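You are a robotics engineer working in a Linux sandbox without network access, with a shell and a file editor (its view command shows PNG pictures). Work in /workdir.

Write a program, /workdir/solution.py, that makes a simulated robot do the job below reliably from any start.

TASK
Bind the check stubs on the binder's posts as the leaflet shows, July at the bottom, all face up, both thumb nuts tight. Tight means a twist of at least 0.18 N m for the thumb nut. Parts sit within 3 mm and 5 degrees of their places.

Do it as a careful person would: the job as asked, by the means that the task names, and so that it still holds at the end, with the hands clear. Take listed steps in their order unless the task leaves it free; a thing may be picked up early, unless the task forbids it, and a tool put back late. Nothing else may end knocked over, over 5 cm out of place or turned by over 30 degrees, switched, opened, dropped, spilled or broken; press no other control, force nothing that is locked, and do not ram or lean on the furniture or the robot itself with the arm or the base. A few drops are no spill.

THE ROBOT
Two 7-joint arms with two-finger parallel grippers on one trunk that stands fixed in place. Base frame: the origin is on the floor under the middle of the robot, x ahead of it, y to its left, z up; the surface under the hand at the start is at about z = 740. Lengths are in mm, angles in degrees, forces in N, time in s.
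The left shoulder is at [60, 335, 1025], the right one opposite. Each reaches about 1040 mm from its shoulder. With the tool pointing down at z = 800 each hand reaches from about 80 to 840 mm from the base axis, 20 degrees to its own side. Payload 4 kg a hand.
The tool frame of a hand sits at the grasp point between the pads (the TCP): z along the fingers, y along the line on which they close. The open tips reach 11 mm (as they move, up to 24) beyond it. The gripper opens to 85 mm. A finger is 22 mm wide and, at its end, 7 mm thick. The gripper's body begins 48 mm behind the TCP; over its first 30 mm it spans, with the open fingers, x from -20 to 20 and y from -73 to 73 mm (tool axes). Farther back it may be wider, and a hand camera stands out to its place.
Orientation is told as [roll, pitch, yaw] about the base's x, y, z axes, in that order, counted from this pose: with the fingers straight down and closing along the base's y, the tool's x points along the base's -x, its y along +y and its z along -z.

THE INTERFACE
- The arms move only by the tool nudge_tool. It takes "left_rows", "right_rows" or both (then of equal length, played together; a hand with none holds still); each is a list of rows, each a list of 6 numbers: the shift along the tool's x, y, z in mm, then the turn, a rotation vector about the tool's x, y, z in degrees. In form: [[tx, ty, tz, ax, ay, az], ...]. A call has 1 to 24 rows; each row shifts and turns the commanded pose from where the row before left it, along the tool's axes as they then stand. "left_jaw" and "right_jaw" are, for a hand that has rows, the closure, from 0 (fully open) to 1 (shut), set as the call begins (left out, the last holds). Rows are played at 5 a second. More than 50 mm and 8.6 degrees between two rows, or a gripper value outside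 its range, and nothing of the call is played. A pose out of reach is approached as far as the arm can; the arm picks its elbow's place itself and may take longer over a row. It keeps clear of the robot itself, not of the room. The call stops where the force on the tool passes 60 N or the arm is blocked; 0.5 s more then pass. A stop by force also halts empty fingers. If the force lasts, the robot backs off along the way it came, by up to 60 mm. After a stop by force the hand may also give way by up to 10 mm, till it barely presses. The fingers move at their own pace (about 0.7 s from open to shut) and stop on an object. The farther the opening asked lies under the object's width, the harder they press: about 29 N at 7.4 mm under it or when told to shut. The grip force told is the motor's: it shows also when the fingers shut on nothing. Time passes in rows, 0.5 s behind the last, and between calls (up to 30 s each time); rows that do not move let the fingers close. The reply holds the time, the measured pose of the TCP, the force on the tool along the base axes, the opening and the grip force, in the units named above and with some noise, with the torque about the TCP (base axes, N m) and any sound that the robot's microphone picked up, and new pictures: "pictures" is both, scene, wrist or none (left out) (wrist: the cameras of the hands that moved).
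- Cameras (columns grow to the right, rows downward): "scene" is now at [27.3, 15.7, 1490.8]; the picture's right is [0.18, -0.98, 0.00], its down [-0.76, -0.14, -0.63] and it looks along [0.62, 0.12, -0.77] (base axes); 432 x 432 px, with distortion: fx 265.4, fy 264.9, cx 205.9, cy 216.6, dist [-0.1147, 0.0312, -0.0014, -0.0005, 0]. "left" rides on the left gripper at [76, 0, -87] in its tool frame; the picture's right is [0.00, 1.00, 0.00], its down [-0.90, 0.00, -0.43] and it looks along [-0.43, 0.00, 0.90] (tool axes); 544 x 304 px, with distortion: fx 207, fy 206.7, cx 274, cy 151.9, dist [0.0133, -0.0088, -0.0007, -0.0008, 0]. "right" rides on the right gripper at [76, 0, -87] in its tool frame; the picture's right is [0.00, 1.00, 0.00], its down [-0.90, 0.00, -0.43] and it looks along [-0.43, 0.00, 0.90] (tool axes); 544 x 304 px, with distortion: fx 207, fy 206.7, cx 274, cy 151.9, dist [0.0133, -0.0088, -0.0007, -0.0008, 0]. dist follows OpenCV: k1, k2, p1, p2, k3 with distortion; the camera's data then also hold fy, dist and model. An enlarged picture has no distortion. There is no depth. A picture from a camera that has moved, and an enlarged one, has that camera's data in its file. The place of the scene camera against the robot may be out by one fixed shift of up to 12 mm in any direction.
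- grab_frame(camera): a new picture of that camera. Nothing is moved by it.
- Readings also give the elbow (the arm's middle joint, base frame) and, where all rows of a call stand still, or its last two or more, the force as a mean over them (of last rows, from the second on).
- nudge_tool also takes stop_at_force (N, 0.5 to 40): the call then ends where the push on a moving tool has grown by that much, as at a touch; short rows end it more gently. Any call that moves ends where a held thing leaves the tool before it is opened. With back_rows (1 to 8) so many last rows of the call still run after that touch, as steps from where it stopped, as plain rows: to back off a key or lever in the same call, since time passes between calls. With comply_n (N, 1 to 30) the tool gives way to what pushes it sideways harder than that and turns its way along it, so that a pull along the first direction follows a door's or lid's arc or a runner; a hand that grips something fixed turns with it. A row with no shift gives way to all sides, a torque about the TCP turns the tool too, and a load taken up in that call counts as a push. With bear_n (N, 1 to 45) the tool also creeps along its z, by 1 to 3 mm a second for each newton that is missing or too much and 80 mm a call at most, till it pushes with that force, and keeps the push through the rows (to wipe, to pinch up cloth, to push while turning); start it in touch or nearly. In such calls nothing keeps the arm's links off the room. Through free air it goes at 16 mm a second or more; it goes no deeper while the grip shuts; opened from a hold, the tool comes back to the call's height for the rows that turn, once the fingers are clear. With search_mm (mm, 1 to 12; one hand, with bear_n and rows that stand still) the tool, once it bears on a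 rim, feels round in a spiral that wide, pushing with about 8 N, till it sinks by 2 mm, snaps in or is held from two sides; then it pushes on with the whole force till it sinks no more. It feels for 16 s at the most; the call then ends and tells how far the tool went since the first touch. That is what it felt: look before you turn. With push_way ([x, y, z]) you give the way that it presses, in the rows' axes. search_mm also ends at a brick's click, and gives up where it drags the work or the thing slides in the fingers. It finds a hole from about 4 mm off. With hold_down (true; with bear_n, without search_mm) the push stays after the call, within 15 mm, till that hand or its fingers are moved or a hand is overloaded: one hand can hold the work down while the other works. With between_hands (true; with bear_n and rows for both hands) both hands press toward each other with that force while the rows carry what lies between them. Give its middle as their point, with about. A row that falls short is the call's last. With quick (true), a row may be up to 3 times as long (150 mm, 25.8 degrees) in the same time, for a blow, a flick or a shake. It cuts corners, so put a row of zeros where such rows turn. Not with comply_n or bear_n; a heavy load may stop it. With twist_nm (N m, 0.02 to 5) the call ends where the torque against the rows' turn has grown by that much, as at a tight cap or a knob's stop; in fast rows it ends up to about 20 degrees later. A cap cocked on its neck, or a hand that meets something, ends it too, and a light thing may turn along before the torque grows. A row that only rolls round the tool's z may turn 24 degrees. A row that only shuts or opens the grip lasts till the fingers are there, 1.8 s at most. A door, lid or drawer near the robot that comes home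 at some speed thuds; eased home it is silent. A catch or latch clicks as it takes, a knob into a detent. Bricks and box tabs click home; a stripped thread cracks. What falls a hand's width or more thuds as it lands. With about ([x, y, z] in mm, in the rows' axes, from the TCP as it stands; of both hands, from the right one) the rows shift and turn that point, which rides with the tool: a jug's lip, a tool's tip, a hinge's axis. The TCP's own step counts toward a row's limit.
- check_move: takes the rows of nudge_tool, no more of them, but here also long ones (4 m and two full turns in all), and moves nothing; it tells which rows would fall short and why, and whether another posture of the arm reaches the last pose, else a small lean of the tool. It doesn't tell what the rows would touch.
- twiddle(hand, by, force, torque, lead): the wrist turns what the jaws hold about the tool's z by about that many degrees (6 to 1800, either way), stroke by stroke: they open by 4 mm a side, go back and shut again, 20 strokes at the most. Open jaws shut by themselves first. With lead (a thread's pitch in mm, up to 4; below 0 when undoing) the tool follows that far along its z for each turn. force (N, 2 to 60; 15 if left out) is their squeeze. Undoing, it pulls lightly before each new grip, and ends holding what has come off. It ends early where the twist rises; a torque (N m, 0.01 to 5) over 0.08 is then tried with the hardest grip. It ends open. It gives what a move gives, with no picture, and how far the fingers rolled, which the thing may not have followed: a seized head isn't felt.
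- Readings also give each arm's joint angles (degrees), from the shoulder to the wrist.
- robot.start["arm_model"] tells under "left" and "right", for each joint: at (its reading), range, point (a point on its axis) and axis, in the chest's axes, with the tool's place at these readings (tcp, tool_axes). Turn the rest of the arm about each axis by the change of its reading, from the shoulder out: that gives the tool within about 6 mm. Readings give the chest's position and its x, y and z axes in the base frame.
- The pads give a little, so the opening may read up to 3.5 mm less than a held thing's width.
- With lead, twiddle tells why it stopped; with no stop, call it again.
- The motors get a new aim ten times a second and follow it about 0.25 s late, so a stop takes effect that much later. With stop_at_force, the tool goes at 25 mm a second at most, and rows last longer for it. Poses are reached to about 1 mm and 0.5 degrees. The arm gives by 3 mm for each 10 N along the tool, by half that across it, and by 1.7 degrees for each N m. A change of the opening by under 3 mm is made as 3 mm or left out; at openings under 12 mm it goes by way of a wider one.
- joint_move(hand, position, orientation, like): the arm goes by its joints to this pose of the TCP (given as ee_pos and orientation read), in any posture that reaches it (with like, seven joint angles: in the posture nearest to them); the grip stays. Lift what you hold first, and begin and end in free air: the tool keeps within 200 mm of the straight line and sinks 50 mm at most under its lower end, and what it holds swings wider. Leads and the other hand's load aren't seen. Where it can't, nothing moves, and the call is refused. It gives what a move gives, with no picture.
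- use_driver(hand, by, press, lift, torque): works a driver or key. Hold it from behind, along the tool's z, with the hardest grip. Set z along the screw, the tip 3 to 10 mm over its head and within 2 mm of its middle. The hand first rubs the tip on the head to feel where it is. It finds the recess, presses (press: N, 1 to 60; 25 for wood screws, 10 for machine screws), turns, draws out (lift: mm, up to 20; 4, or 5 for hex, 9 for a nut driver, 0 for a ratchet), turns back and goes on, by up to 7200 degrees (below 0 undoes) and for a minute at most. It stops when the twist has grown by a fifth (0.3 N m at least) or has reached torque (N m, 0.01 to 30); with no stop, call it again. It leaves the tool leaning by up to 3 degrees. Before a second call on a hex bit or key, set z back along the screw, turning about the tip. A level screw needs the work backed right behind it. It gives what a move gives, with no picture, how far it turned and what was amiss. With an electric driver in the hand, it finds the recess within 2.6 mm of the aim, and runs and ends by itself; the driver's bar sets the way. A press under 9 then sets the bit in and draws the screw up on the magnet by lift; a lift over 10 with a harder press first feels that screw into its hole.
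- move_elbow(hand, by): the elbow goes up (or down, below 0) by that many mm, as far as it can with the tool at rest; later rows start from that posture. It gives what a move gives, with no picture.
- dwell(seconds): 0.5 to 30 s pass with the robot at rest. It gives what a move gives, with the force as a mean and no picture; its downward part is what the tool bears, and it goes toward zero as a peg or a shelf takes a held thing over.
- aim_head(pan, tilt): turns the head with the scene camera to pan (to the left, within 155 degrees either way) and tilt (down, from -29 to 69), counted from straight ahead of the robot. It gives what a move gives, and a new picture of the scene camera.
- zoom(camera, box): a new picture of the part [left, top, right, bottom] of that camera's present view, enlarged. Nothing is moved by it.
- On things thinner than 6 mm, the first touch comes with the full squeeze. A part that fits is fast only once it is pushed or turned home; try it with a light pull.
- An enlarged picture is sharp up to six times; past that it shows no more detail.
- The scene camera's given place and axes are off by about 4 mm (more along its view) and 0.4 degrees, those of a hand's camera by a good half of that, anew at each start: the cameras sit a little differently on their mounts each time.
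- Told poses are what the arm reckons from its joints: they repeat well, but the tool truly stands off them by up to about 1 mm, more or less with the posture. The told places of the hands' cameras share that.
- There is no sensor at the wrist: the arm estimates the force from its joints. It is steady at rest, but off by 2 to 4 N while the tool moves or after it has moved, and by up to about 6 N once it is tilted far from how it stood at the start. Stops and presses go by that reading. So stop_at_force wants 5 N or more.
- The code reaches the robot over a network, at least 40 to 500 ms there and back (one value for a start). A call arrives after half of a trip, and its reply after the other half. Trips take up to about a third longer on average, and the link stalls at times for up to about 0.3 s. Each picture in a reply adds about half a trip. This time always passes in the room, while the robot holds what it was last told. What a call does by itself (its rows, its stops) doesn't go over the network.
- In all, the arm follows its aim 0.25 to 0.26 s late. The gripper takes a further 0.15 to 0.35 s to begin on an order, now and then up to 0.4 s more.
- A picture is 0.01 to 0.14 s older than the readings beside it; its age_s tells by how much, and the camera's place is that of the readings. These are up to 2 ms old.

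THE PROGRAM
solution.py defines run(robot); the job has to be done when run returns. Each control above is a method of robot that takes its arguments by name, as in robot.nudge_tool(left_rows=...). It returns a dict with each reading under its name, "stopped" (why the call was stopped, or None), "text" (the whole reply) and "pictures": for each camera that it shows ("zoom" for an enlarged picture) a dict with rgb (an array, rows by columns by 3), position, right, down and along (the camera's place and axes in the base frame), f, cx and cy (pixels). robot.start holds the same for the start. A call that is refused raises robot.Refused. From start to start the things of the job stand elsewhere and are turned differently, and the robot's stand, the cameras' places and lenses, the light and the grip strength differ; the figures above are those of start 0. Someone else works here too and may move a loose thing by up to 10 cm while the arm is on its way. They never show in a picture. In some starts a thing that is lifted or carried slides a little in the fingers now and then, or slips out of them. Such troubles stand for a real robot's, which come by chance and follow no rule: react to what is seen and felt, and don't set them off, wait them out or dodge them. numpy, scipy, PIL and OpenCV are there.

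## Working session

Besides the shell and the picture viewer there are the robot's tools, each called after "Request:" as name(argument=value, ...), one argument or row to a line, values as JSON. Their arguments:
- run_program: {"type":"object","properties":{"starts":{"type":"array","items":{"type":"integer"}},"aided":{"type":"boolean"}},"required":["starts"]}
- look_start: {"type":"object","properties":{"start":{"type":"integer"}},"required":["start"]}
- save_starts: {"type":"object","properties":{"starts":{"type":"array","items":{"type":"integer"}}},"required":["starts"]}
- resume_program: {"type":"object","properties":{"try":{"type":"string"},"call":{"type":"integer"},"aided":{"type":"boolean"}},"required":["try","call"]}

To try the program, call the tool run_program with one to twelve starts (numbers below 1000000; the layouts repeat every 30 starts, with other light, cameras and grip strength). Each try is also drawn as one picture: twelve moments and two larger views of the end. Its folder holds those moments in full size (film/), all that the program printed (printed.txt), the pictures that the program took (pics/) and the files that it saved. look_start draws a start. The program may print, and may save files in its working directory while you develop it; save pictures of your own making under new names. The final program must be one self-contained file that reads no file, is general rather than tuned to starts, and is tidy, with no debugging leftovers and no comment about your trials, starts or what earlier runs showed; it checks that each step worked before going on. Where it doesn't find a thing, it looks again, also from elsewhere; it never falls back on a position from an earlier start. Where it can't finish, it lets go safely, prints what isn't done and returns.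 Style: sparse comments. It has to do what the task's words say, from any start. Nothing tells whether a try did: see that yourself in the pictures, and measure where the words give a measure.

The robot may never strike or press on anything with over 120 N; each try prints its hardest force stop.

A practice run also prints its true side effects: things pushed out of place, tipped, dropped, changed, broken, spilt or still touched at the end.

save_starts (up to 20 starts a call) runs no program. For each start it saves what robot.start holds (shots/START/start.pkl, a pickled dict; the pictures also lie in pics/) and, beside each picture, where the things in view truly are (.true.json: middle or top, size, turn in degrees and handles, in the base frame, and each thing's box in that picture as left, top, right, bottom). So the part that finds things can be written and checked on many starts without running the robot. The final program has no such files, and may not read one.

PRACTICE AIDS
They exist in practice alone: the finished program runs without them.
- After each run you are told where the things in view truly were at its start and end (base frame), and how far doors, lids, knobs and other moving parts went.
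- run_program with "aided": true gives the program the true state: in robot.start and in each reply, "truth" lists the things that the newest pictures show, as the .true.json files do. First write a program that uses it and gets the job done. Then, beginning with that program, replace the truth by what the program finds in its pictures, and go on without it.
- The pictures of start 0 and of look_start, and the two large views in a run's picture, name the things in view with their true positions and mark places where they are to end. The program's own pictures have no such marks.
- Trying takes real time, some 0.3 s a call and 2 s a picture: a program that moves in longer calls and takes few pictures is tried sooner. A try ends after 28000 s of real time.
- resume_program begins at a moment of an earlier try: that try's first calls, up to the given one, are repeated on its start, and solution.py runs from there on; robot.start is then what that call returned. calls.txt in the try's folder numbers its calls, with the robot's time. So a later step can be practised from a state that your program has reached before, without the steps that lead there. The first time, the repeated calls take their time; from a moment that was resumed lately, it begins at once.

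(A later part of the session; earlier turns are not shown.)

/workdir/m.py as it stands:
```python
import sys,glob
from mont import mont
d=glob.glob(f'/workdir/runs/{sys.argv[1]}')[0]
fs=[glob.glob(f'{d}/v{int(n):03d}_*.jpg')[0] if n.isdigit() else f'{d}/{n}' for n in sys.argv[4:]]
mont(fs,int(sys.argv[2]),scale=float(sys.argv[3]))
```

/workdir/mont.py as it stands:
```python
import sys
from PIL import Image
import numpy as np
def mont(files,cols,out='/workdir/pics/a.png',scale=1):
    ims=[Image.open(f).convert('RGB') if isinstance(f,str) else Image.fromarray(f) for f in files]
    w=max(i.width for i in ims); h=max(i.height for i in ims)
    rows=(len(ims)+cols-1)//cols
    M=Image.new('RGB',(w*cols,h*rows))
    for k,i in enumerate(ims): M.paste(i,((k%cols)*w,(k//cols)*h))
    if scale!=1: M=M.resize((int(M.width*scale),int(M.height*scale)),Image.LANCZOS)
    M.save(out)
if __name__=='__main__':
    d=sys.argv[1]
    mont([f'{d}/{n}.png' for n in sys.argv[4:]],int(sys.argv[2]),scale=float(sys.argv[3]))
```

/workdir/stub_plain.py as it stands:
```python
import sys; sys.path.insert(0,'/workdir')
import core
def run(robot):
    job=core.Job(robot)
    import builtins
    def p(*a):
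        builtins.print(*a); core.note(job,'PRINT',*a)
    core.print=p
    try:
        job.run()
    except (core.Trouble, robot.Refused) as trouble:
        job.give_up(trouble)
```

Request:
run_program(
  starts=[200,201,202,203,204,205,206,207,208,209],
)

```text
start 200: the program ran to its end; ended at 1075 s after 596 calls; force stops 0; side effects: none; picture: runs/045_start200/film.png
truly, at the start (base frame, mm): binder back middle [524.0, 24.0, 790.0], turned -7.0 degrees; july stub bundle middle [524.0, -314.0, 757.0], turned -85.0 degrees; august stub bundle middle [445.0, 421.0, 757.0], turned -97.0 degrees; september stub bundle middle [425.0, -164.0, 757.0], turned -89.0 degrees; third quarter divider middle [517.0, 251.0, 753.0], turned -94.0 degrees; october stub bundle middle [537.0, 410.0, 757.0], turned -96.0 degrees; november stub bundle middle [432.0, -318.0, 757.0], turned -88.0 degrees; december stub bundle middle [426.0, 268.0, 757.0], turned -100.0 degrees; fourth quarter divider middle [518.0, -166.0, 753.0], turned -85.0 degrees; binder cover middle [628.0, 398.0, 754.0], turned -97.0 degrees; post washer middle [631.0, 310.0, 747.0], turned -111.0 degrees; post washer middle [650.0, 249.0, 747.0], turned 160.0 degrees; thumb nut middle [611.0, -124.0, 751.0], turned 142.0 degrees; thumb nut middle [612.0, -228.0, 751.0], turned 108.0 degrees; left stub tray middle [527.0, 330.0, 746.0], turned -97.0 degrees; right stub tray middle [521.0, -240.0, 746.0], turned -87.0 degrees
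truly, at the end (base frame, mm): binder back middle [529.0, 24.0, 790.0], turned -9.0 degrees; july stub bundle middle [528.0, 24.0, 753.0], turned -9.0 degrees; august stub bundle middle [528.0, 24.0, 764.0], turned -9.0 degrees; september stub bundle middle [529.0, 24.0, 775.0], turned -9.0 degrees; third quarter divider middle [534.0, 23.0, 781.0], turned -9.0 degrees; october stub bundle middle [529.0, 24.0, 788.0], turned -9.0 degrees; november stub bundle middle [528.0, 24.0, 799.0], turned -9.0 degrees; december stub bundle middle [528.0, 24.0, 810.0], turned -9.0 degrees; fourth quarter divider middle [534.0, 23.0, 816.0], turned -9.0 degrees; binder cover middle [528.0, 24.0, 819.0], turned -9.0 degrees; post washer middle [570.0, 34.0, 824.0], turned -135.0 degrees; post washer middle [491.0, 46.0, 824.0], turned 125.0 degrees; thumb nut middle [492.0, 46.0, 834.0], turned 53.0 degrees; thumb nut middle [571.0, 34.0, 834.0], turned -2.0 degrees; left stub tray middle [527.0, 330.0, 746.0], turned -97.0 degrees; right stub tray middle [521.0, -240.0, 746.0], turned -87.0 degrees

start 201: the program ran to its end; ended at 1116 s after 650 calls; force stops 0; side effects: none; picture: runs/045_start201/film.png
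truly, at the start (base frame, mm): binder back middle [618.0, 6.0, 790.0], turned -92.0 degrees; july stub bundle middle [585.0, -354.0, 757.0], turned -80.0 degrees; august stub bundle middle [468.0, 342.0, 757.0], turned -89.0 degrees; september stub bundle middle [473.0, -214.0, 757.0], turned -84.0 degrees; third quarter divider middle [563.0, 184.0, 753.0], turned -86.0 degrees; october stub bundle middle [560.0, 344.0, 757.0], turned -88.0 degrees; november stub bundle middle [494.0, -366.0, 757.0], turned -83.0 degrees; december stub bundle middle [471.0, 188.0, 757.0], turned -92.0 degrees; fourth quarter divider middle [566.0, -207.0, 753.0], turned -80.0 degrees; binder cover middle [652.0, 345.0, 754.0], turned -89.0 degrees; post washer middle [652.0, 126.0, 747.0], turned -60.0 degrees; post washer middle [664.0, 250.0, 747.0], turned -58.0 degrees; thumb nut middle [697.0, -190.0, 751.0], turned 70.0 degrees; thumb nut middle [680.0, -240.0, 751.0], turned 85.0 degrees; right stub tray middle [575.0, -281.0, 746.0], turned -82.0 degrees; left stub tray middle [561.0, 264.0, 746.0], turned -89.0 degrees
truly, at the end (base frame, mm): binder back middle [621.0, 7.0, 790.0], turned -94.0 degrees; july stub bundle middle [621.0, 7.0, 753.0], turned -95.0 degrees; august stub bundle middle [620.0, 8.0, 764.0], turned -94.0 degrees; september stub bundle middle [621.0, 8.0, 775.0], turned -94.0 degrees; third quarter divider middle [620.0, 1.0, 781.0], turned -94.0 degrees; october stub bundle middle [621.0, 7.0, 788.0], turned -94.0 degrees; november stub bundle middle [620.0, 7.0, 799.0], turned -94.0 degrees; december stub bundle middle [621.0, 7.0, 810.0], turned -95.0 degrees; fourth quarter divider middle [620.0, 0.0, 816.0], turned -94.0 degrees; binder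 cover middle [621.0, 6.0, 819.0], turned -94.0 degrees; post washer middle [640.0, 46.0, 824.0], turned -72.0 degrees; post washer middle [634.0, -34.0, 824.0], turned -82.0 degrees; thumb nut middle [634.0, -34.0, 834.0], turned -83.0 degrees; thumb nut middle [640.0, 46.0, 834.0], turned 17.0 degrees; right stub tray middle [575.0, -281.0, 746.0], turned -82.0 degrees; left stub tray middle [561.0, 264.0, 746.0], turned -89.0 degrees

start 202: the program ran to its end; ended at 1242 s after 738 calls; force stops 0; side effects: none; picture: runs/045_start202/film.png
truly, at the start (base frame, mm): binder back middle [485.0, -91.0, 790.0], turned -86.0 degrees; july stub bundle middle [456.0, -431.0, 757.0], turned -93.0 degrees; august stub bundle middle [364.0, 261.0, 757.0], turned -95.0 degrees; september stub bundle middle [377.0, -270.0, 757.0], turned -97.0 degrees; third quarter divider middle [440.0, 93.0, 753.0], turned -92.0 degrees; october stub bundle middle [455.0, 253.0, 757.0], turned -94.0 degrees; november stub bundle middle [365.0, -424.0, 757.0], turned -96.0 degrees; december stub bundle middle [349.0, 108.0, 757.0], turned -98.0 degrees; fourth quarter divider middle [469.0, -284.0, 753.0], turned -93.0 degrees; binder cover middle [547.0, 244.0, 754.0], turned -95.0 degrees; post washer middle [637.0, 138.0, 743.0], turned -92.0 degrees; post washer middle [683.0, 191.0, 743.0], turned 45.0 degrees; thumb nut middle [595.0, -364.0, 751.0], turned -155.0 degrees; thumb nut middle [523.0, -487.0, 751.0], turned 116.0 degrees; left stub tray middle [448.0, 173.0, 746.0], turned -95.0 degrees; right stub tray middle [462.0, -357.0, 746.0], turned -95.0 degrees
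truly, at the end (base frame, mm): binder back middle [484.0, -90.0, 790.0], turned -88.0 degrees; july stub bundle middle [484.0, -90.0, 753.0], turned -89.0 degrees; august stub bundle middle [483.0, -89.0, 764.0], turned -89.0 degrees; september stub bundle middle [484.0, -90.0, 775.0], turned -88.0 degrees; third quarter divider middle [484.0, -96.0, 781.0], turned -89.0 degrees; october stub bundle middle [484.0, -90.0, 788.0], turned -89.0 degrees; november stub bundle middle [483.0, -90.0, 799.0], turned -89.0 degrees; december stub bundle middle [483.0, -89.0, 810.0], turned -89.0 degrees; fourth quarter divider middle [484.0, -95.0, 816.0], turned -89.0 degrees; binder cover middle [484.0, -89.0, 819.0], turned -89.0 degrees; post washer middle [498.0, -49.0, 824.0], turned -124.0 degrees; post washer middle [500.0, -129.0, 824.0], turned 6.0 degrees; thumb nut middle [501.0, -129.0, 834.0], turned 70.0 degrees; thumb nut middle [499.0, -49.0, 834.0], turned 77.0 degrees; right stub tray middle [462.0, -357.0, 746.0], turned -95.0 degrees; left stub tray middle [448.0, 173.0, 746.0], turned -95.0 degrees

start 203: the program ran to its end; ended at 1098 s after 631 calls; force stops 0; side effects: none; picture: runs/045_start203/film.png
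truly, at the start (base frame, mm): binder back middle [528.0, -51.0, 790.0], turned -3.0 degrees; july stub bundle middle [520.0, -394.0, 757.0], turned -88.0 degrees; august stub bundle middle [415.0, 285.0, 757.0], turned -90.0 degrees; september stub bundle middle [428.0, -240.0, 757.0], turned -92.0 degrees; third quarter divider middle [507.0, 126.0, 753.0], turned -87.0 degrees; october stub bundle middle [507.0, 286.0, 757.0], turned -89.0 degrees; november stub bundle middle [428.0, -394.0, 757.0], turned -91.0 degrees; december stub bundle middle [415.0, 131.0, 757.0], turned -93.0 degrees; fourth quarter divider middle [520.0, -246.0, 753.0], turned -88.0 degrees; binder cover middle [599.0, 286.0, 754.0], turned -90.0 degrees; post washer middle [741.0, 255.0, 743.0], turned -26.0 degrees; post washer middle [635.0, 117.0, 747.0], turned -18.0 degrees; thumb nut middle [731.0, -295.0, 747.0], turned 161.0 degrees; thumb nut middle [603.0, -314.0, 751.0], turned -166.0 degrees; left stub tray middle [507.0, 206.0, 746.0], turned -90.0 degrees; right stub tray middle [520.0, -320.0, 746.0], turned -90.0 degrees
truly, at the end (base frame, mm): binder back middle [527.0, -49.0, 790.0], turned -7.0 degrees; july stub bundle middle [527.0, -49.0, 753.0], turned -6.0 degrees; august stub bundle middle [526.0, -49.0, 764.0], turned -7.0 degrees; september stub bundle middle [528.0, -49.0, 775.0], turned -6.0 degrees; third quarter divider middle [533.0, -50.0, 781.0], turned -6.0 degrees; october stub bundle middle [527.0, -50.0, 788.0], turned -7.0 degrees; november stub bundle middle [527.0, -50.0, 799.0], turned -7.0 degrees; december stub bundle middle [528.0, -50.0, 810.0], turned -7.0 degrees; fourth quarter divider middle [534.0, -50.0, 816.0], turned -7.0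 degrees; binder cover middle [527.0, -50.0, 819.0], turned -6.0 degrees; post washer middle [489.0, -29.0, 824.0], turned -50.0 degrees; thumb nut middle [489.0, -29.0, 834.0], turned 84.0 degrees; thumb nut middle [569.0, -38.0, 834.0], turned 75.0 degrees; right stub tray middle [520.0, -320.0, 746.0], turned -90.0 degrees; left stub tray middle [507.0, 206.0, 746.0], turned -90.0 degrees

start 204: the program ran to its end; ended at 1277 s after 651 calls; force stops 0; side effects: none; picture: runs/045_start204/film.png
truly, at the start (base frame, mm): binder back middle [420.0, -33.0, 790.0], turned -94.0 degrees; july stub bundle middle [420.0, -394.0, 757.0], turned -88.0 degrees; august stub bundle middle [328.0, 300.0, 757.0], turned -90.0 degrees; september stub bundle middle [328.0, -240.0, 757.0], turned -92.0 degrees; third quarter divider middle [420.0, 140.0, 753.0], turned -87.0 degrees; october stub bundle middle [420.0, 300.0, 757.0], turned -89.0 degrees; november stub bundle middle [328.0, -394.0, 757.0], turned -91.0 degrees; december stub bundle middle [328.0, 146.0, 757.0], turned -93.0 degrees; fourth quarter divider middle [420.0, -246.0, 753.0], turned -88.0 degrees; binder cover middle [512.0, 300.0, 754.0], turned -90.0 degrees; post washer middle [555.0, 198.0, 747.0], turned 94.0 degrees; post washer middle [623.0, 208.0, 743.0], turned 103.0 degrees; thumb nut middle [596.0, -269.0, 747.0], turned 71.0 degrees; thumb nut middle [496.0, -375.0, 751.0], turned 148.0 degrees; binder leaflet middle [755.0, -33.0, 873.0], turned -91.0 degrees; right stub tray middle [420.0, -320.0, 746.0], turned -90.0 degrees
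truly, at the end (base frame, mm): binder back middle [420.0, -31.0, 790.0], turned -95.0 degrees; july stub bundle middle [420.0, -31.0, 753.0], turned -95.0 degrees; august stub bundle middle [421.0, -30.0, 764.0], turned -95.0 degrees; september stub bundle middle [420.0, -30.0, 775.0], turned -95.0 degrees; third quarter divider middle [420.0, -37.0, 781.0], turned -95.0 degrees; october stub bundle middle [421.0, -31.0, 788.0], turned -95.0 degrees; november stub bundle middle [420.0, -30.0, 799.0], turned -96.0 degrees; december stub bundle middle [420.0, -31.0, 810.0], turned -95.0 degrees; fourth quarter divider middle [419.0, -37.0, 816.0], turned -95.0 degrees; binder cover middle [421.0, -31.0, 819.0], turned -95.0 degrees; post washer middle [439.0, 8.0, 824.0], turned 71.0 degrees; post washer middle [433.0, -72.0, 824.0], turned 70.0 degrees; thumb nut middle [440.0, 8.0, 834.0], turned 29.0 degrees; thumb nut middle [433.0, -72.0, 834.0], turned 51.0 degrees; right stub tray middle [420.0, -320.0, 746.0], turned -90.0 degrees; left stub tray middle [420.0, 220.0, 746.0], turned -90.0 degrees
Trying again: stopped in row 5 (right hand): the held thing left the tool; the commanded pose is now the measured one

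start 205: the program ran to its end; ended at 1124 s after 668 calls; force stops 0; side effects: none; picture: runs/045_start205/film.png
truly, at the start (base frame, mm): binder back middle [581.0, -27.0, 790.0], turned -135.0 degrees; july stub bundle middle [570.0, -358.0, 757.0], turned -86.0 degrees; august stub bundle middle [479.0, 318.0, 757.0], turned -92.0 degrees; september stub bundle middle [472.0, -208.0, 757.0], turned -90.0 degrees; third quarter divider middle [566.0, 155.0, 753.0], turned -89.0 degrees; october stub bundle middle [571.0, 315.0, 757.0], turned -91.0 degrees; november stub bundle middle [478.0, -361.0, 757.0], turned -89.0 degrees; december stub bundle middle [474.0, 164.0, 757.0], turned -95.0 degrees; fourth quarter divider middle [565.0, -210.0, 753.0], turned -86.0 degrees; binder cover middle [663.0, 312.0, 754.0], turned -92.0 degrees; post washer middle [654.0, 235.0, 747.0], turned 69.0 degrees; post washer middle [729.0, 175.0, 743.0], turned -96.0 degrees; thumb nut middle [690.0, -181.0, 751.0], turned -55.0 degrees; thumb nut middle [649.0, -340.0, 751.0], turned 158.0 degrees; left stub tray middle [568.0, 235.0, 746.0], turned -92.0 degrees; right stub tray middle [567.0, -284.0, 746.0], turned -88.0 degrees
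truly, at the end (base frame, mm): binder back middle [583.0, -28.0, 790.0], turned -137.0 degrees; july stub bundle middle [583.0, -27.0, 753.0], turned -137.0 degrees; august stub bundle middle [584.0, -28.0, 764.0], turned -137.0 degrees; september stub bundle middle [583.0, -28.0, 775.0], turned -137.0 degrees; third quarter divider middle [579.0, -31.0, 781.0], turned -137.0 degrees; october stub bundle middle [583.0, -28.0, 788.0], turned -137.0 degrees; november stub bundle middle [584.0, -27.0, 799.0], turned -138.0 degrees; december stub bundle middle [583.0, -28.0, 810.0], turned -137.0 degrees; fourth quarter divider middle [579.0, -31.0, 816.0], turned -138.0 degrees; binder cover middle [583.0, -27.0, 819.0], turned -137.0 degrees; post washer middle [623.0, -12.0, 824.0], turned 40.0 degrees; post washer middle [565.0, -67.0, 824.0], turned -113.0 degrees; thumb nut middle [565.0, -67.0, 834.0], turned -176.0 degrees; thumb nut middle [623.0, -12.0, 834.0], turned 110.0 degrees; right stub tray middle [567.0, -284.0, 746.0], turned -88.0 degrees; left stub tray middle [568.0, 235.0, 746.0], turned -92.0 degrees

start 206: the program ran to its end; ended at 1816 s after 847 calls; force stops 0; side effects: none; picture: runs/045_start206/film.png
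truly, at the start (base frame, mm): binder back middle [504.0, 104.0, 790.0], turned -63.0 degrees; july stub bundle middle [495.0, -236.0, 757.0], turned -85.0 degrees; august stub bundle middle [428.0, 450.0, 757.0], turned -90.0 degrees; september stub bundle middle [394.0, -88.0, 757.0], turned -89.0 degrees; third quarter divider middle [520.0, 290.0, 753.0], turned -87.0 degrees; october stub bundle middle [520.0, 450.0, 757.0], turned -89.0 degrees; november stub bundle middle [404.0, -242.0, 757.0], turned -88.0 degrees; december stub bundle middle [428.0, 296.0, 757.0], turned -93.0 degrees; fourth quarter divider middle [487.0, -89.0, 753.0], turned -85.0 degrees; binder cover middle [612.0, 450.0, 754.0], turned -90.0 degrees; post washer middle [722.0, 409.0, 743.0], turned 10.0 degrees; post washer middle [745.0, 342.0, 743.0], turned -72.0 degrees; thumb nut middle [610.0, -130.0, 751.0], turned 66.0 degrees; thumb nut middle [589.0, -263.0, 751.0], turned -66.0 degrees; right stub tray middle [491.0, -162.0, 746.0], turned -87.0 degrees; left stub tray middle [520.0, 370.0, 746.0], turned -90.0 degrees
truly, at the end (base frame, mm): binder back middle [507.0, 105.0, 790.0], turned -65.0 degrees; july stub bundle middle [507.0, 105.0, 753.0], turned -65.0 degrees; august stub bundle middle [507.0, 105.0, 764.0], turned -65.0 degrees; september stub bundle middle [507.0, 106.0, 775.0], turned -65.0 degrees; third quarter divider middle [509.0, 100.0, 781.0], turned -65.0 degrees; october stub bundle middle [507.0, 105.0, 788.0], turned -65.0 degrees; november stub bundle middle [507.0, 105.0, 799.0], turned -65.0 degrees; december stub bundle middle [507.0, 106.0, 810.0], turned -65.0 degrees; fourth quarter divider middle [509.0, 100.0, 816.0], turned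 -65.0 degrees; binder cover middle [507.0, 105.0, 819.0], turned -65.0 degrees; post washer middle [504.0, 148.0, 824.0], turned -95.0 degrees; thumb nut middle [538.0, 75.0, 834.0], turned -22.0 degrees; thumb nut middle [505.0, 148.0, 834.0], turned -124.0 degrees; left stub tray middle [520.0, 370.0, 746.0], turned -90.0 degrees
Trying again: stopped in row 8 (right hand): the held thing left the tool; the commanded pose is now the measured one
Trying again: no grip on the fourth quarter divider

start 207: the program ran to its end; ended at 1205 s after 603 calls; force stops 0; side effects: none; picture: runs/045_start207/film.png
truly, at the start (base frame, mm): binder back middle [493.0, 54.0, 790.0], turned 147.0 degrees; july stub bundle middle [477.0, -295.0, 757.0], turned -82.0 degrees; august stub bundle middle [381.0, 385.0, 757.0], turned -87.0 degrees; september stub bundle middle [369.0, -152.0, 757.0], turned -86.0 degrees; third quarter divider middle [481.0, 229.0, 753.0], turned -84.0 degrees; october stub bundle middle [473.0, 389.0, 757.0], turned -86.0 degrees; november stub bundle middle [386.0, -305.0, 757.0], turned -85.0 degrees; december stub bundle middle [388.0, 231.0, 757.0], turned -90.0 degrees; fourth quarter divider middle [461.0, -148.0, 753.0], turned -82.0 degrees; binder cover middle [565.0, 393.0, 754.0], turned -87.0 degrees; post washer middle [600.0, 310.0, 747.0], turned 174.0 degrees; post washer middle [615.0, 259.0, 747.0], turned 165.0 degrees; thumb nut middle [559.0, -167.0, 751.0], turned -73.0 degrees; thumb nut middle [579.0, -230.0, 751.0], turned 123.0 degrees; right stub tray middle [469.0, -221.0, 746.0], turned -84.0 degrees; left stub tray middle [477.0, 309.0, 746.0], turned -87.0 degrees
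truly, at the end (base frame, mm): binder back middle [492.0, 52.0, 790.0], turned 146.0 degrees; july stub bundle middle [493.0, 51.0, 753.0], turned 146.0 degrees; august stub bundle middle [492.0, 51.0, 764.0], turned 146.0 degrees; september stub bundle middle [493.0, 51.0, 775.0], turned 146.0 degrees; third quarter divider middle [487.0, 56.0, 781.0], turned 146.0 degrees; october stub bundle middle [492.0, 52.0, 788.0], turned 146.0 degrees; november stub bundle middle [493.0, 52.0, 799.0], turned 146.0 degrees; december stub bundle middle [492.0, 52.0, 810.0], turned 146.0 degrees; fourth quarter divider middle [488.0, 56.0, 816.0], turned 146.0 degrees; binder cover middle [492.0, 52.0, 819.0], turned 145.0 degrees; post washer middle [450.0, 61.0, 824.0], turned 141.0 degrees; post washer middle [517.0, 16.0, 824.0], turned 135.0 degrees; thumb nut middle [516.0, 16.0, 834.0], turned -144.0 degrees; thumb nut middle [450.0, 61.0, 834.0], turned 15.0 degrees; left stub tray middle [477.0, 309.0, 746.0], turned -87.0 degrees; right stub tray middle [469.0, -221.0, 746.0], turned -84.0 degrees

start 208: the program ran to its end; ended at 1633 s after 850 calls; force stops 0; side effects: none; picture: runs/045_start208/film.png
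truly, at the start (base frame, mm): binder back middle [487.0, 10.0, 790.0], turned 76.0 degrees; july stub bundle middle [470.0, -365.0, 757.0], turned -85.0 degrees; august stub bundle middle [378.0, 350.0, 757.0], turned -90.0 degrees; september stub bundle middle [370.0, -216.0, 757.0], turned -89.0 degrees; third quarter divider middle [470.0, 190.0, 753.0], turned -87.0 degrees; october stub bundle middle [470.0, 350.0, 757.0], turned -89.0 degrees; november stub bundle middle [378.0, -370.0, 757.0], turned -88.0 degrees; december stub bundle middle [378.0, 196.0, 757.0], turned -93.0 degrees; fourth quarter divider middle [463.0, -217.0, 753.0], turned -85.0 degrees; binder cover middle [562.0, 350.0, 754.0], turned -90.0 degrees; post washer middle [606.0, 340.0, 747.0], turned -114.0 degrees; post washer middle [640.0, 247.0, 743.0], turned -92.0 degrees; thumb nut middle [549.0, -159.0, 751.0], turned 162.0 degrees; thumb nut middle [535.0, -304.0, 751.0], turned -130.0 degrees; binder leaflet middle [770.0, 81.0, 873.0], turned -89.0 degrees; right stub tray middle [466.0, -291.0, 746.0], turned -87.0 degrees
truly, at the end (base frame, mm): binder back middle [488.0, 12.0, 790.0], turned 74.0 degrees; july stub bundle middle [488.0, 13.0, 753.0], turned 74.0 degrees; august stub bundle middle [487.0, 12.0, 764.0], turned 75.0 degrees; september stub bundle middle [488.0, 12.0, 775.0], turned 75.0 degrees; third quarter divider middle [490.0, 17.0, 781.0], turned 75.0 degrees; october stub bundle middle [488.0, 12.0, 788.0], turned 75.0 degrees; november stub bundle middle [489.0, 12.0, 799.0], turned 75.0 degrees; december stub bundle middle [488.0, 12.0, 810.0], turned 75.0 degrees; fourth quarter divider middle [490.0, 17.0, 816.0], turned 74.0 degrees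; binder cover middle [489.0, 11.0, 819.0], turned 74.0 degrees; post washer middle [484.0, 55.0, 824.0], turned -152.0 degrees; post washer middle [462.0, -22.0, 824.0], turned -122.0 degrees; thumb nut middle [483.0, 55.0, 834.0], turned 34.0 degrees; thumb nut middle [462.0, -22.0, 834.0], turned -180.0 degrees; right stub tray middle [466.0, -291.0, 746.0], turned -87.0 degrees; left stub tray middle [470.0, 270.0, 746.0], turned -90.0 degrees

start 209: the program ran to its end; ended at 2121 s after 931 calls; force stops 0; side effects: none; picture: runs/045_start209/film.png
truly, at the start (base frame, mm): binder back middle [551.0, -111.0, 790.0], turned 78.0 degrees; july stub bundle middle [520.0, -444.0, 757.0], turned -88.0 degrees; august stub bundle middle [426.0, 222.0, 757.0], turned -89.0 degrees; september stub bundle middle [428.0, -290.0, 757.0], turned -92.0 degrees; third quarter divider middle [521.0, 64.0, 753.0], turned -86.0 degrees; october stub bundle middle [518.0, 224.0, 757.0], turned -88.0 degrees; november stub bundle middle [428.0, -444.0, 757.0], turned -91.0 degrees; december stub bundle middle [429.0, 68.0, 757.0], turned -92.0 degrees; fourth quarter divider middle [520.0, -296.0, 753.0], turned -88.0 degrees; binder cover middle [610.0, 225.0, 754.0], turned -89.0 degrees; post washer middle [636.0, 87.0, 747.0], turned 138.0 degrees; post washer middle [825.0, 121.0, 743.0], turned 36.0 degrees; thumb nut middle [607.0, -334.0, 751.0], turned 105.0 degrees; thumb nut middle [640.0, -470.0, 751.0], turned -6.0 degrees; left stub tray middle [519.0, 144.0, 746.0], turned -89.0 degrees; right stub tray middle [520.0, -370.0, 746.0], turned -90.0 degrees
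truly, at the end (base frame, mm): binder back middle [551.0, -110.0, 790.0], turned 76.0 degrees; july stub bundle middle [552.0, -109.0, 753.0], turned 76.0 degrees; august stub bundle middle [552.0, -109.0, 764.0], turned 76.0 degrees; september stub bundle middle [551.0, -110.0, 775.0], turned 76.0 degrees; third quarter divider middle [553.0, -104.0, 781.0], turned 76.0 degrees; october stub bundle middle [552.0, -110.0, 788.0], turned 76.0 degrees; november stub bundle middle [551.0, -110.0, 799.0], turned 76.0 degrees; december stub bundle middle [552.0, -110.0, 810.0], turned 76.0 degrees; fourth quarter divider middle [553.0, -104.0, 816.0], turned 76.0 degrees; binder cover middle [551.0, -110.0, 819.0], turned 76.0 degrees; post washer middle [526.0, -145.0, 824.0], turned 92.0 degrees; post washer middle [545.0, -67.0, 824.0], turned -13.0 degrees; thumb nut middle [526.0, -145.0, 834.0], turned 30.0 degrees; thumb nut middle [545.0, -67.0, 834.0], turned -119.0 degrees; right stub tray middle [520.0, -370.0, 746.0], turned -90.0 degrees
Trying again: stopped in row 15 (left hand): the held thing left the tool; the commanded pose is now the measured one
Trying again: stopped in row 9 (right hand): the held thing left the tool; the commanded pose is now the measured one
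Trying again: there was no room to take the fourth quarter divider
Trying again: there was no room to take the fourth quarter divider
Trying again: there was no room to take the fourth quarter divider
```

```bash
cd /workdir; ls runs/045_start206 runs/045_start206/film; for s in 200 201 202 203 204 205 206 207 208 209; do echo "== $s"; cat runs/045_start$s/printed.txt | cut -c1-200; done; diff solution.py final.py && echo same
```

```text
runs/045_start206:
calls.txt
film
film.png
pics
printed.txt
solution.py

runs/045_start206/film:
00_0s.png
01_46s.png
02_100s.png
03_167s.png
04_264s.png
05_431s.png
06_661s.png
07_818s.png
08_963s.png
09_1196s.png
10_1480s.png
11_1816s.png
== 200
== 201
== 202
== 203
== 204
Trying again: stopped in row 5 (right hand): the held thing left the tool; the commanded pose is now the measured one
== 205
== 206
Trying again: stopped in row 8 (right hand): the held thing left the tool; the commanded pose is now the measured one
Trying again: no grip on the fourth quarter divider
== 207
== 208
== 209
Trying again: stopped in row 15 (left hand): the held thing left the tool; the commanded pose is now the measured one
Trying again: stopped in row 9 (right hand): the held thing left the tool; the commanded pose is now the measured one
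Trying again: there was no room to take the fourth quarter divider
Trying again: there was no room to take the fourth quarter divider
Trying again: there was no room to take the fourth quarter divider
same
```

View /workdir/runs/045_start206/film.png

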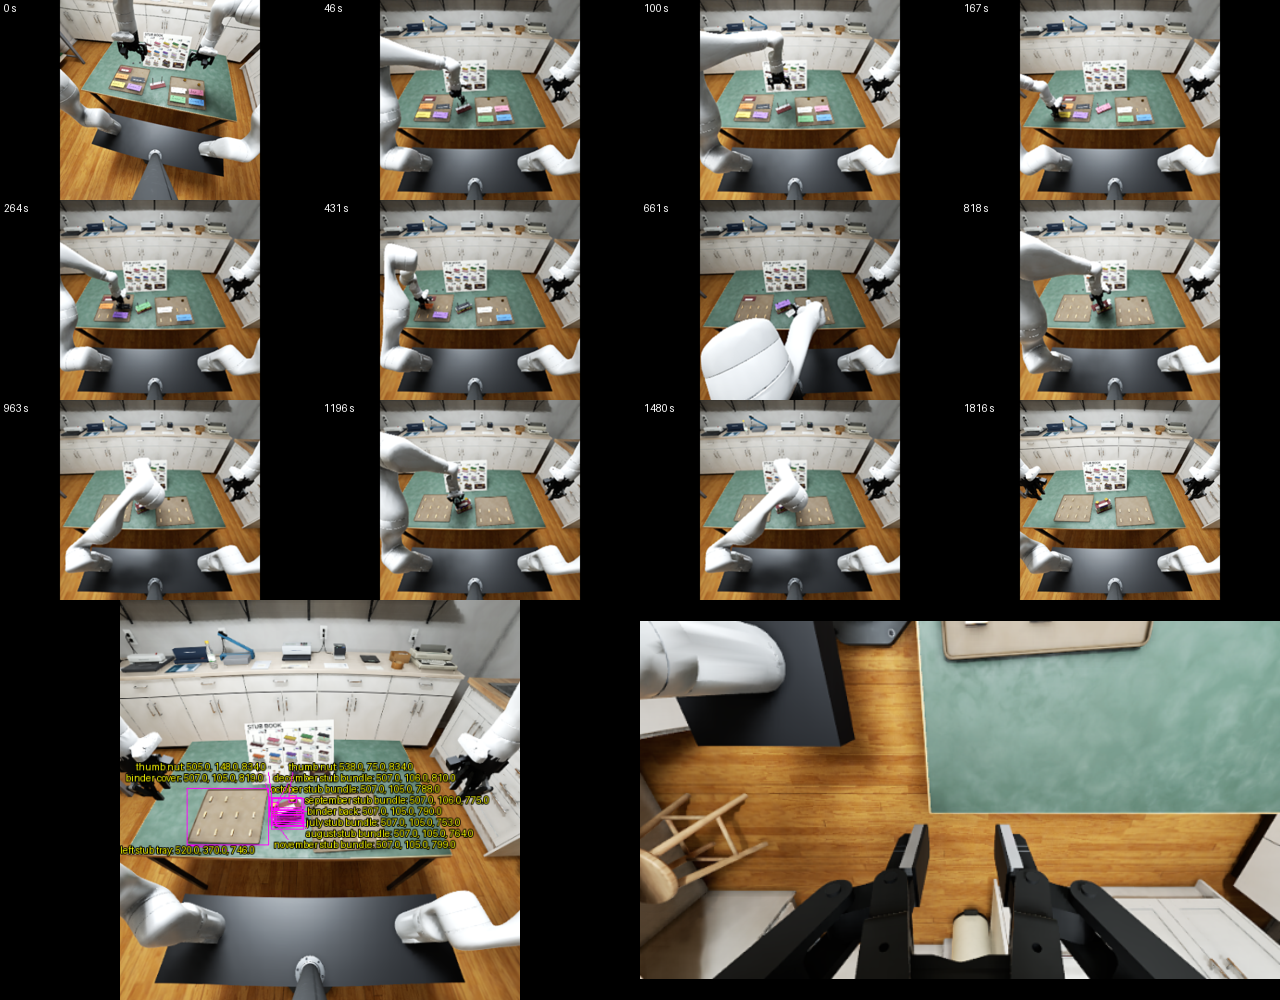

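```bash
cd /workdir && tail -n 40 runs/045_start206/calls.txt | cut -c1-260; for s in 200 201 202 203 204 205 206 207 208 209; do echo $s $(grep -c bear_n runs/045_start$s/calls.txt) $(ls runs/045_start$s/pics | wc -l); done
```

```text
808 1743.4 s nudge_tool
809 1745.7 s nudge_tool
810 1747.1 s nudge_tool
811 1749.3 s nudge_tool
812 1750.8 s nudge_tool
813 1753.0 s nudge_tool
814 1754.3 s nudge_tool
815 1756.5 s nudge_tool
816 1758.2 s nudge_tool
817 1760.3 s nudge_tool
818 1761.7 s nudge_tool
819 1763.9 s nudge_tool
820 1765.4 s nudge_tool
821 1767.6 s nudge_tool
822 1768.9 s nudge_tool
823 1771.2 s nudge_tool
824 1772.8 s nudge_tool
825 1775.0 s nudge_tool
826 1776.4 s nudge_tool
827 1778.6 s nudge_tool
828 1780.1 s nudge_tool
829 1782.3 s nudge_tool
830 1783.7 s nudge_tool
831 1785.9 s nudge_tool
832 1787.5 s nudge_tool
833 1789.0 s nudge_tool
834 1791.4 s nudge_tool
835 1792.8 s nudge_tool
836 1795.0 s nudge_tool
837 1796.6 s nudge_tool
838 1799.0 s nudge_tool
839 1800.4 s nudge_tool
840 1802.6 s nudge_tool
841 1804.7 s nudge_tool
842 1805.2 s zoom
843 1808.1 s nudge_tool
844 1808.6 s zoom
845 1810.8 s nudge_tool
846 1811.2 s zoom
847 1815.3 s nudge_tool
200 0 330
201 0 330
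202 0 348
203 0 336
204 0 380
205 0 330
206 0 542
207 0 358
208 0 360
209 0 480
```

```bash
cd /workdir && cp stub_plain.py solution.py
```

```text
(no output)
```

Request:
run_program(
  starts=[206,208,209],
  aided=true,
)

```text
start 206: the program ran to its end; ended at 1847 s after 857 calls; force stops 0; side effects: none; picture: runs/046_start206/film.png
truly, at the start (base frame, mm): binder back middle [504.0, 104.0, 790.0], turned -63.0 degrees; july stub bundle middle [495.0, -236.0, 757.0], turned -85.0 degrees; august stub bundle middle [428.0, 450.0, 757.0], turned -90.0 degrees; september stub bundle middle [394.0, -88.0, 757.0], turned -89.0 degrees; third quarter divider middle [520.0, 290.0, 753.0], turned -87.0 degrees; october stub bundle middle [520.0, 450.0, 757.0], turned -89.0 degrees; november stub bundle middle [404.0, -242.0, 757.0], turned -88.0 degrees; december stub bundle middle [428.0, 296.0, 757.0], turned -93.0 degrees; fourth quarter divider middle [487.0, -89.0, 753.0], turned -85.0 degrees; binder cover middle [612.0, 450.0, 754.0], turned -90.0 degrees; post washer middle [722.0, 409.0, 743.0], turned 10.0 degrees; post washer middle [745.0, 342.0, 743.0], turned -72.0 degrees; thumb nut middle [610.0, -130.0, 751.0], turned 66.0 degrees; thumb nut middle [589.0, -263.0, 751.0], turned -66.0 degrees; right stub tray middle [491.0, -162.0, 746.0], turned -87.0 degrees; left stub tray middle [520.0, 370.0, 746.0], turned -90.0 degrees
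truly, at the end (base frame, mm): binder back middle [508.0, 105.0, 790.0], turned -66.0 degrees; july stub bundle middle [509.0, 104.0, 753.0], turned -66.0 degrees; august stub bundle middle [508.0, 105.0, 764.0], turned -66.0 degrees; september stub bundle middle [508.0, 105.0, 775.0], turned -66.0 degrees; third quarter divider middle [510.0, 99.0, 781.0], turned -66.0 degrees; october stub bundle middle [508.0, 105.0, 788.0], turned -66.0 degrees; november stub bundle middle [508.0, 105.0, 799.0], turned -66.0 degrees; december stub bundle middle [507.0, 105.0, 810.0], turned -66.0 degrees; fourth quarter divider middle [510.0, 100.0, 816.0], turned -66.0 degrees; binder cover middle [507.0, 104.0, 819.0], turned -66.0 degrees; post washer middle [506.0, 148.0, 824.0], turned -24.0 degrees; post washer middle [539.0, 75.0, 824.0], turned -95.0 degrees; thumb nut middle [539.0, 75.0, 834.0], turned -59.0 degrees; thumb nut middle [506.0, 148.0, 834.0], turned -122.0 degrees; left stub tray middle [520.0, 370.0, 746.0], turned -90.0 degrees
Trying again: the fourth quarter divider slipped out

start 208: the program ran to its end; ended at 1431 s after 719 calls; force stops 0; side effects: none; picture: runs/046_start208/film.png
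truly, at the start (base frame, mm): binder back middle [487.0, 10.0, 790.0], turned 76.0 degrees; july stub bundle middle [470.0, -365.0, 757.0], turned -85.0 degrees; august stub bundle middle [378.0, 350.0, 757.0], turned -90.0 degrees; september stub bundle middle [370.0, -216.0, 757.0], turned -89.0 degrees; third quarter divider middle [470.0, 190.0, 753.0], turned -87.0 degrees; october stub bundle middle [470.0, 350.0, 757.0], turned -89.0 degrees; november stub bundle middle [378.0, -370.0, 757.0], turned -88.0 degrees; december stub bundle middle [378.0, 196.0, 757.0], turned -93.0 degrees; fourth quarter divider middle [463.0, -217.0, 753.0], turned -85.0 degrees; binder cover middle [562.0, 350.0, 754.0], turned -90.0 degrees; post washer middle [606.0, 340.0, 747.0], turned -114.0 degrees; post washer middle [640.0, 247.0, 743.0], turned -92.0 degrees; thumb nut middle [549.0, -159.0, 751.0], turned 162.0 degrees; thumb nut middle [535.0, -304.0, 751.0], turned -130.0 degrees; binder leaflet middle [770.0, 81.0, 873.0], turned -89.0 degrees; right stub tray middle [466.0, -291.0, 746.0], turned -87.0 degrees
truly, at the end (base frame, mm): binder back middle [487.0, 11.0, 790.0], turned 73.0 degrees; july stub bundle middle [487.0, 11.0, 753.0], turned 73.0 degrees; august stub bundle middle [486.0, 11.0, 764.0], turned 73.0 degrees; september stub bundle middle [487.0, 11.0, 775.0], turned 73.0 degrees; third quarter divider middle [489.0, 17.0, 781.0], turned 73.0 degrees; october stub bundle middle [488.0, 11.0, 788.0], turned 73.0 degrees; november stub bundle middle [487.0, 11.0, 799.0], turned 73.0 degrees; december stub bundle middle [487.0, 11.0, 810.0], turned 73.0 degrees; fourth quarter divider middle [489.0, 17.0, 816.0], turned 73.0 degrees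; binder cover middle [488.0, 11.0, 819.0], turned 73.0 degrees; post washer middle [483.0, 54.0, 824.0], turned -157.0 degrees; post washer middle [461.0, -22.0, 824.0], turned -120.0 degrees; thumb nut middle [460.0, -22.0, 834.0], turned 81.0 degrees; thumb nut middle [483.0, 54.0, 834.0], turned 113.0 degrees; right stub tray middle [466.0, -291.0, 746.0], turned -87.0 degrees; left stub tray middle [470.0, 270.0, 746.0], turned -90.0 degrees

start 209: the program ran to its end; ended at 1602 s after 691 calls; force stops 0; side effects: none; picture: runs/046_start209/film.png
truly, at the start (base frame, mm): binder back middle [551.0, -111.0, 790.0], turned 78.0 degrees; july stub bundle middle [520.0, -444.0, 757.0], turned -88.0 degrees; august stub bundle middle [426.0, 222.0, 757.0], turned -89.0 degrees; september stub bundle middle [428.0, -290.0, 757.0], turned -92.0 degrees; third quarter divider middle [521.0, 64.0, 753.0], turned -86.0 degrees; october stub bundle middle [518.0, 224.0, 757.0], turned -88.0 degrees; november stub bundle middle [428.0, -444.0, 757.0], turned -91.0 degrees; december stub bundle middle [429.0, 68.0, 757.0], turned -92.0 degrees; fourth quarter divider middle [520.0, -296.0, 753.0], turned -88.0 degrees; binder cover middle [610.0, 225.0, 754.0], turned -89.0 degrees; post washer middle [636.0, 87.0, 747.0], turned 138.0 degrees; post washer middle [825.0, 121.0, 743.0], turned 36.0 degrees; thumb nut middle [607.0, -334.0, 751.0], turned 105.0 degrees; thumb nut middle [640.0, -470.0, 751.0], turned -6.0 degrees; left stub tray middle [519.0, 144.0, 746.0], turned -89.0 degrees; right stub tray middle [520.0, -370.0, 746.0], turned -90.0 degrees
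truly, at the end (base frame, mm): binder back middle [552.0, -110.0, 790.0], turned 76.0 degrees; july stub bundle middle [552.0, -111.0, 753.0], turned 76.0 degrees; august stub bundle middle [552.0, -111.0, 764.0], turned 77.0 degrees; september stub bundle middle [551.0, -111.0, 775.0], turned 76.0 degrees; third quarter divider middle [553.0, -105.0, 781.0], turned 76.0 degrees; october stub bundle middle [553.0, -110.0, 788.0], turned 77.0 degrees; november stub bundle middle [552.0, -111.0, 799.0], turned 76.0 degrees; december stub bundle middle [553.0, -111.0, 810.0], turned 76.0 degrees; fourth quarter divider middle [553.0, -105.0, 816.0], turned 76.0 degrees; binder cover middle [552.0, -110.0, 819.0], turned 77.0 degrees; post washer middle [527.0, -146.0, 824.0], turned 110.0 degrees; thumb nut middle [527.0, -145.0, 834.0], turned 15.0 degrees; thumb nut middle [546.0, -68.0, 834.0], turned -128.0 degrees; right stub tray middle [520.0, -370.0, 746.0], turned -90.0 degrees
Trying again: stopped in row 15 (left hand): the held thing left the tool; the commanded pose is now the measured one
Trying again: stopped in row 10 (right hand): the held thing left the tool; the commanded pose is now the measured one
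```

```bash
cd /workdir && cp final.py solution.py; for s in 206 208 209; do echo "== $s"; grep " stroke \| nut \[" runs/046_start$s/log.txt | grep -v "far " | awk '{ if ($2=="nut") printf "\nNUT %s ", $1; else printf "%s:%s/%s ", $3, $5, $6 }' | cut -c1-900; echo; grep " stroke " runs/046_start$s/log.txt | tail -2 | cut -c1-200; done
```

```text
== 206

NUT 1077.6 270:0.02/2.40 270:0.03/1.30 270:0.02/1.30 270:-0.01/1.30 270:0.01/1.30 270:0.02/1.10 270:-0.01/0.80 90:0.05/0.30 90:0.06/0.20 90:0.10/0.50 27:0.18/0.20 27:0.14/0.40 27:0.20/0.30 27:0.20/0.50 27:0.20/2.80 8:0.06/0.70 8:-0.02/0.90 8:0.14/0.60 8:0.20/2.00 8:0.15/1.40 8:0.16/1.20 8:0.02/1.10 8:-0.05/1.30 8:0.26/0.80 
NUT 1382.6 
NUT 1391.7 270:0.03/1.50 270:0.02/1.20 270:0.02/0.90 270:-0.03/1.20 270:0.03/1.50 270:0.02/1.10 270:0.06/1.60 90:-0.01/0.50 90:0.09/0.60 90:0.16/0.60 27:0.12/0.20 27:0.15/0.20 27:0.18/0.30 27:0.21/0.60 8:0.16/0.20 27:0.25/0.60 8:0.18/0.90 8:0.08/1.00 8:0.02/1.00 8:-0.09/0.60 8:0.13/0.90 8:0.22/0.60 8:0.14/0.80 8:0.07/1.10 8:0.02/1.30 8:-0.10/1.10 8:0.23/0.80 8:0.19/0.80 8:0.14/1.10 8:0.07/0.70 
NUT 1739.3 27:-0.12/2.10 8:0.02/0.80 8:-0.09/0.70 8:0.28/0.50 
NUT 1786.0 
NUT 1795.2 8:0.04/0.90 8:-0.03/1.00 8:-0.03/1.00 8:0.25/0.50 
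NUT 1842.6 

1823.7 stroke 8 841.8 -0.03 1.00 [6.80 24.1 19.8] - 
1831.2 stroke 8 841.8 0.25 0.50 [6.90 24.8 19.6] - 
== 208

NUT 841.0 270:0.01/1.40 270:0.01/1.10 270:0.00/1.40 270:0.03/2.00 270:-0.01/2.90 270:0.08/3.70 90:0.01/0.40 90:0.01/0.60 90:-0.01/0.30 90:0.02/0.80 90:0.05/0.60 27:0.09/0.20 27:0.11/0.20 27:0.11/0.20 27:0.08/0.30 27:0.14/0.10 27:0.15/0.10 27:0.21/0.10 8:0.21/0.20 8:0.21/0.10 8:0.45/0.30 8:0.32/0.90 
NUT 1115.8 
NUT 1130.6 270:0.01/2.00 270:0.02/1.30 270:0.02/1.40 270:0.03/1.50 270:0.02/1.30 270:0.06/1.30 270:0.01/1.40 90:0.04/0.40 90:0.07/0.50 27:0.02/0.30 27:0.08/0.10 27:0.11/0.10 27:0.12/0.40 27:0.18/0.10 27:0.20/0.20 27:0.18/0.20 27:0.23/0.20 8:0.18/0.10 27:0.26/2.60 
NUT 1370.6 
NUT 1384.0 8:0.21/0.50 8:0.07/0.80 8:-0.04/1.10 8:0.43/0.70 
NUT 1426.3 

1411.0 stroke 8 841.0 -0.04 1.10 [12.5 24.9 32.0] - 
1417.4 stroke 8 841.0 0.43 0.70 [13.1 24.4 32.6] - 
== 209

NUT 966.5 270:0.03/1.60 270:0.00/2.90 270:0.04/0.90 270:0.02/1.40 270:0.01/1.30 270:0.04/1.00 90:0.04/0.50 90:0.02/0.30 90:0.03/0.60 27:0.05/0.10 27:-0.01/0.10 27:0.01/0.10 27:0.04/0.30 27:0.04/0.10 27:0.05/0.10 27:0.07/0.10 27:0.11/0.10 27:0.08/0.20 27:0.12/0.10 27:0.14/0.20 27:0.17/0.10 27:0.17/0.20 27:0.18/0.20 27:0.26/1.70 
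NUT 1279.7 
NUT 1290.3 270:-0.02/1.00 270:0.02/1.60 270:0.02/1.90 270:0.06/2.70 270:0.05/2.70 270:-0.02/1.00 270:0.02/1.20 90:0.02/0.40 90:0.05/0.60 90:0.19/0.50 27:0.18/0.20 27:0.15/0.10 27:0.14/0.20 27:0.18/0.20 27:0.27/0.10 8:0.32/0.10 
NUT 1533.0 
NUT 1543.4 8:0.15/1.10 8:0.08/1.00 8:-0.01/0.80 8:-0.07/0.90 8:0.36/0.70 
NUT 1597.5 

1580.2 stroke 8 841.0 -0.07 0.90 [8.90 24.3 24.6] - 
1588.2 stroke 8 841.0 0.36 0.70 [6.10 24.9 24.6] - 
```

```bash
cd /workdir && awk '($1>=895 && $1<=1130) || $1==0' runs/044_start44/log.txt >/dev/null; n0=$(grep -n "v126" runs/044_start44/log.txt | cut -d: -f1); sed -n "$n0,\$p" runs/044_start44/log.txt | cut -c1-170 | head -40; python3 m.py 044_start44 3 0.9 130 140 141
```

```text
 915.6 survey [0 1 0 4 0 1 1 2 1] v126
 932.4 survey [0 1 0 4 0 1 1 1 0] v127
 944.0 survey [0 1 0 4 0 0 1 1 1] v128
 958.2 survey [0 1 0 4 1 1 1 1 1] v129
   0.0 locate 1.74 [522.4 -8.14 765.0 -149.8 89.5] -0.01 
 973.8 colour [35.5 10.6 3.39] 0.51 0.51 
   0.0 locate 1.74 [522.4 -8.14 765.0 -149.8 89.5] -0.01 
 973.8 far October stubs [522.4 -8.14 765.0 -149.8 89.5] v130
 973.8 colour [35.5 10.6 3.39] 0.51 0.51 
 982.3 survey [0 1 0 4 0 1 0 1 0] v131
 996.7 survey [0 1 0 4 0 1 1 1 0] v132
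1008.0 PRINT Trying again: the October stubs is not to be seen 
1008.0 TROUBLE   TRUE [523.0 -4.00 767.0 6.00 90]
1012.7 seated [0.46 0.55 3.21 0.00 0.00 0.33] 0.70 [33.9 39.0 49.2] 1.36 0.14 v133
1015.1 tip [509.5 78.6 840.0 5.19 0.00] 0.84 v134
1015.1 tip [588.7 85.8 840.0 5.19 0.00] 0.74 v135
1020.4 survey [0 1 0 4 0 1 1 2 1] v136
1037.6 survey [0 1 0 4 0 1 1 1 1] v137
1049.1 survey [0 1 0 4 0 0 1 1 1] v138
1063.4 survey [0 1 0 4 1 1 1 1 1] v139
   0.0 locate 1.76 [522.3 -7.87 764.9 -147.8 89.5] -0.01 
1079.0 colour [42.9 13.2 4.07] 0.50 0.50 
1079.0 far October stubs [522.3 -7.87 764.9 -147.8 89.5] v140
1079.0 colour [42.9 13.2 4.07] 0.50 0.50 
   0.0 locate 0.65 [517.4 -2.56 751.9 -159.3 1.62] 1.00 
   0.0 locate 0.65 [517.4 -2.56 751.9 -159.3 1.62] 1.00 
   0.0 locate 0.74 [522.4 -2.30 769.6 -154.3 16.8] 0.96 
1088.1 near - v141
1099.7 survey [0 1 0 4 0 1 0 1 0] v142
1114.1 survey [0 1 0 4 0 1 1 1 0] v143
1125.6 PRINT Trying again: the October stubs is not to be seen 
1125.6 TROUBLE   TRUE [523.0 -4.00 767.0 6.00 90]
1130.3 seated [0.65 0.61 3.03 0.00 0.00 0.49] 0.73 [33.0 38.5 49.0] 1.37 0.16 v144
1132.7 tip [509.3 78.7 840.0 5.18 0.00] 0.80 v145
1132.7 tip [588.7 86.0 840.0 5.18 0.00] 0.76 v146
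1132.7 RESULT FAILED Octobe sight 243 s 2 troubles 
1132.7 GAVEUP   TRUE [523.0 -4.00 767.0 6.00 90]
1132.7 PRINT Stopped: the October stubs is not to be seen 
1132.7 PRINT Not done: putting on the October stubs 
1132.7 PRINT Not done: putting on the November stubs 
```

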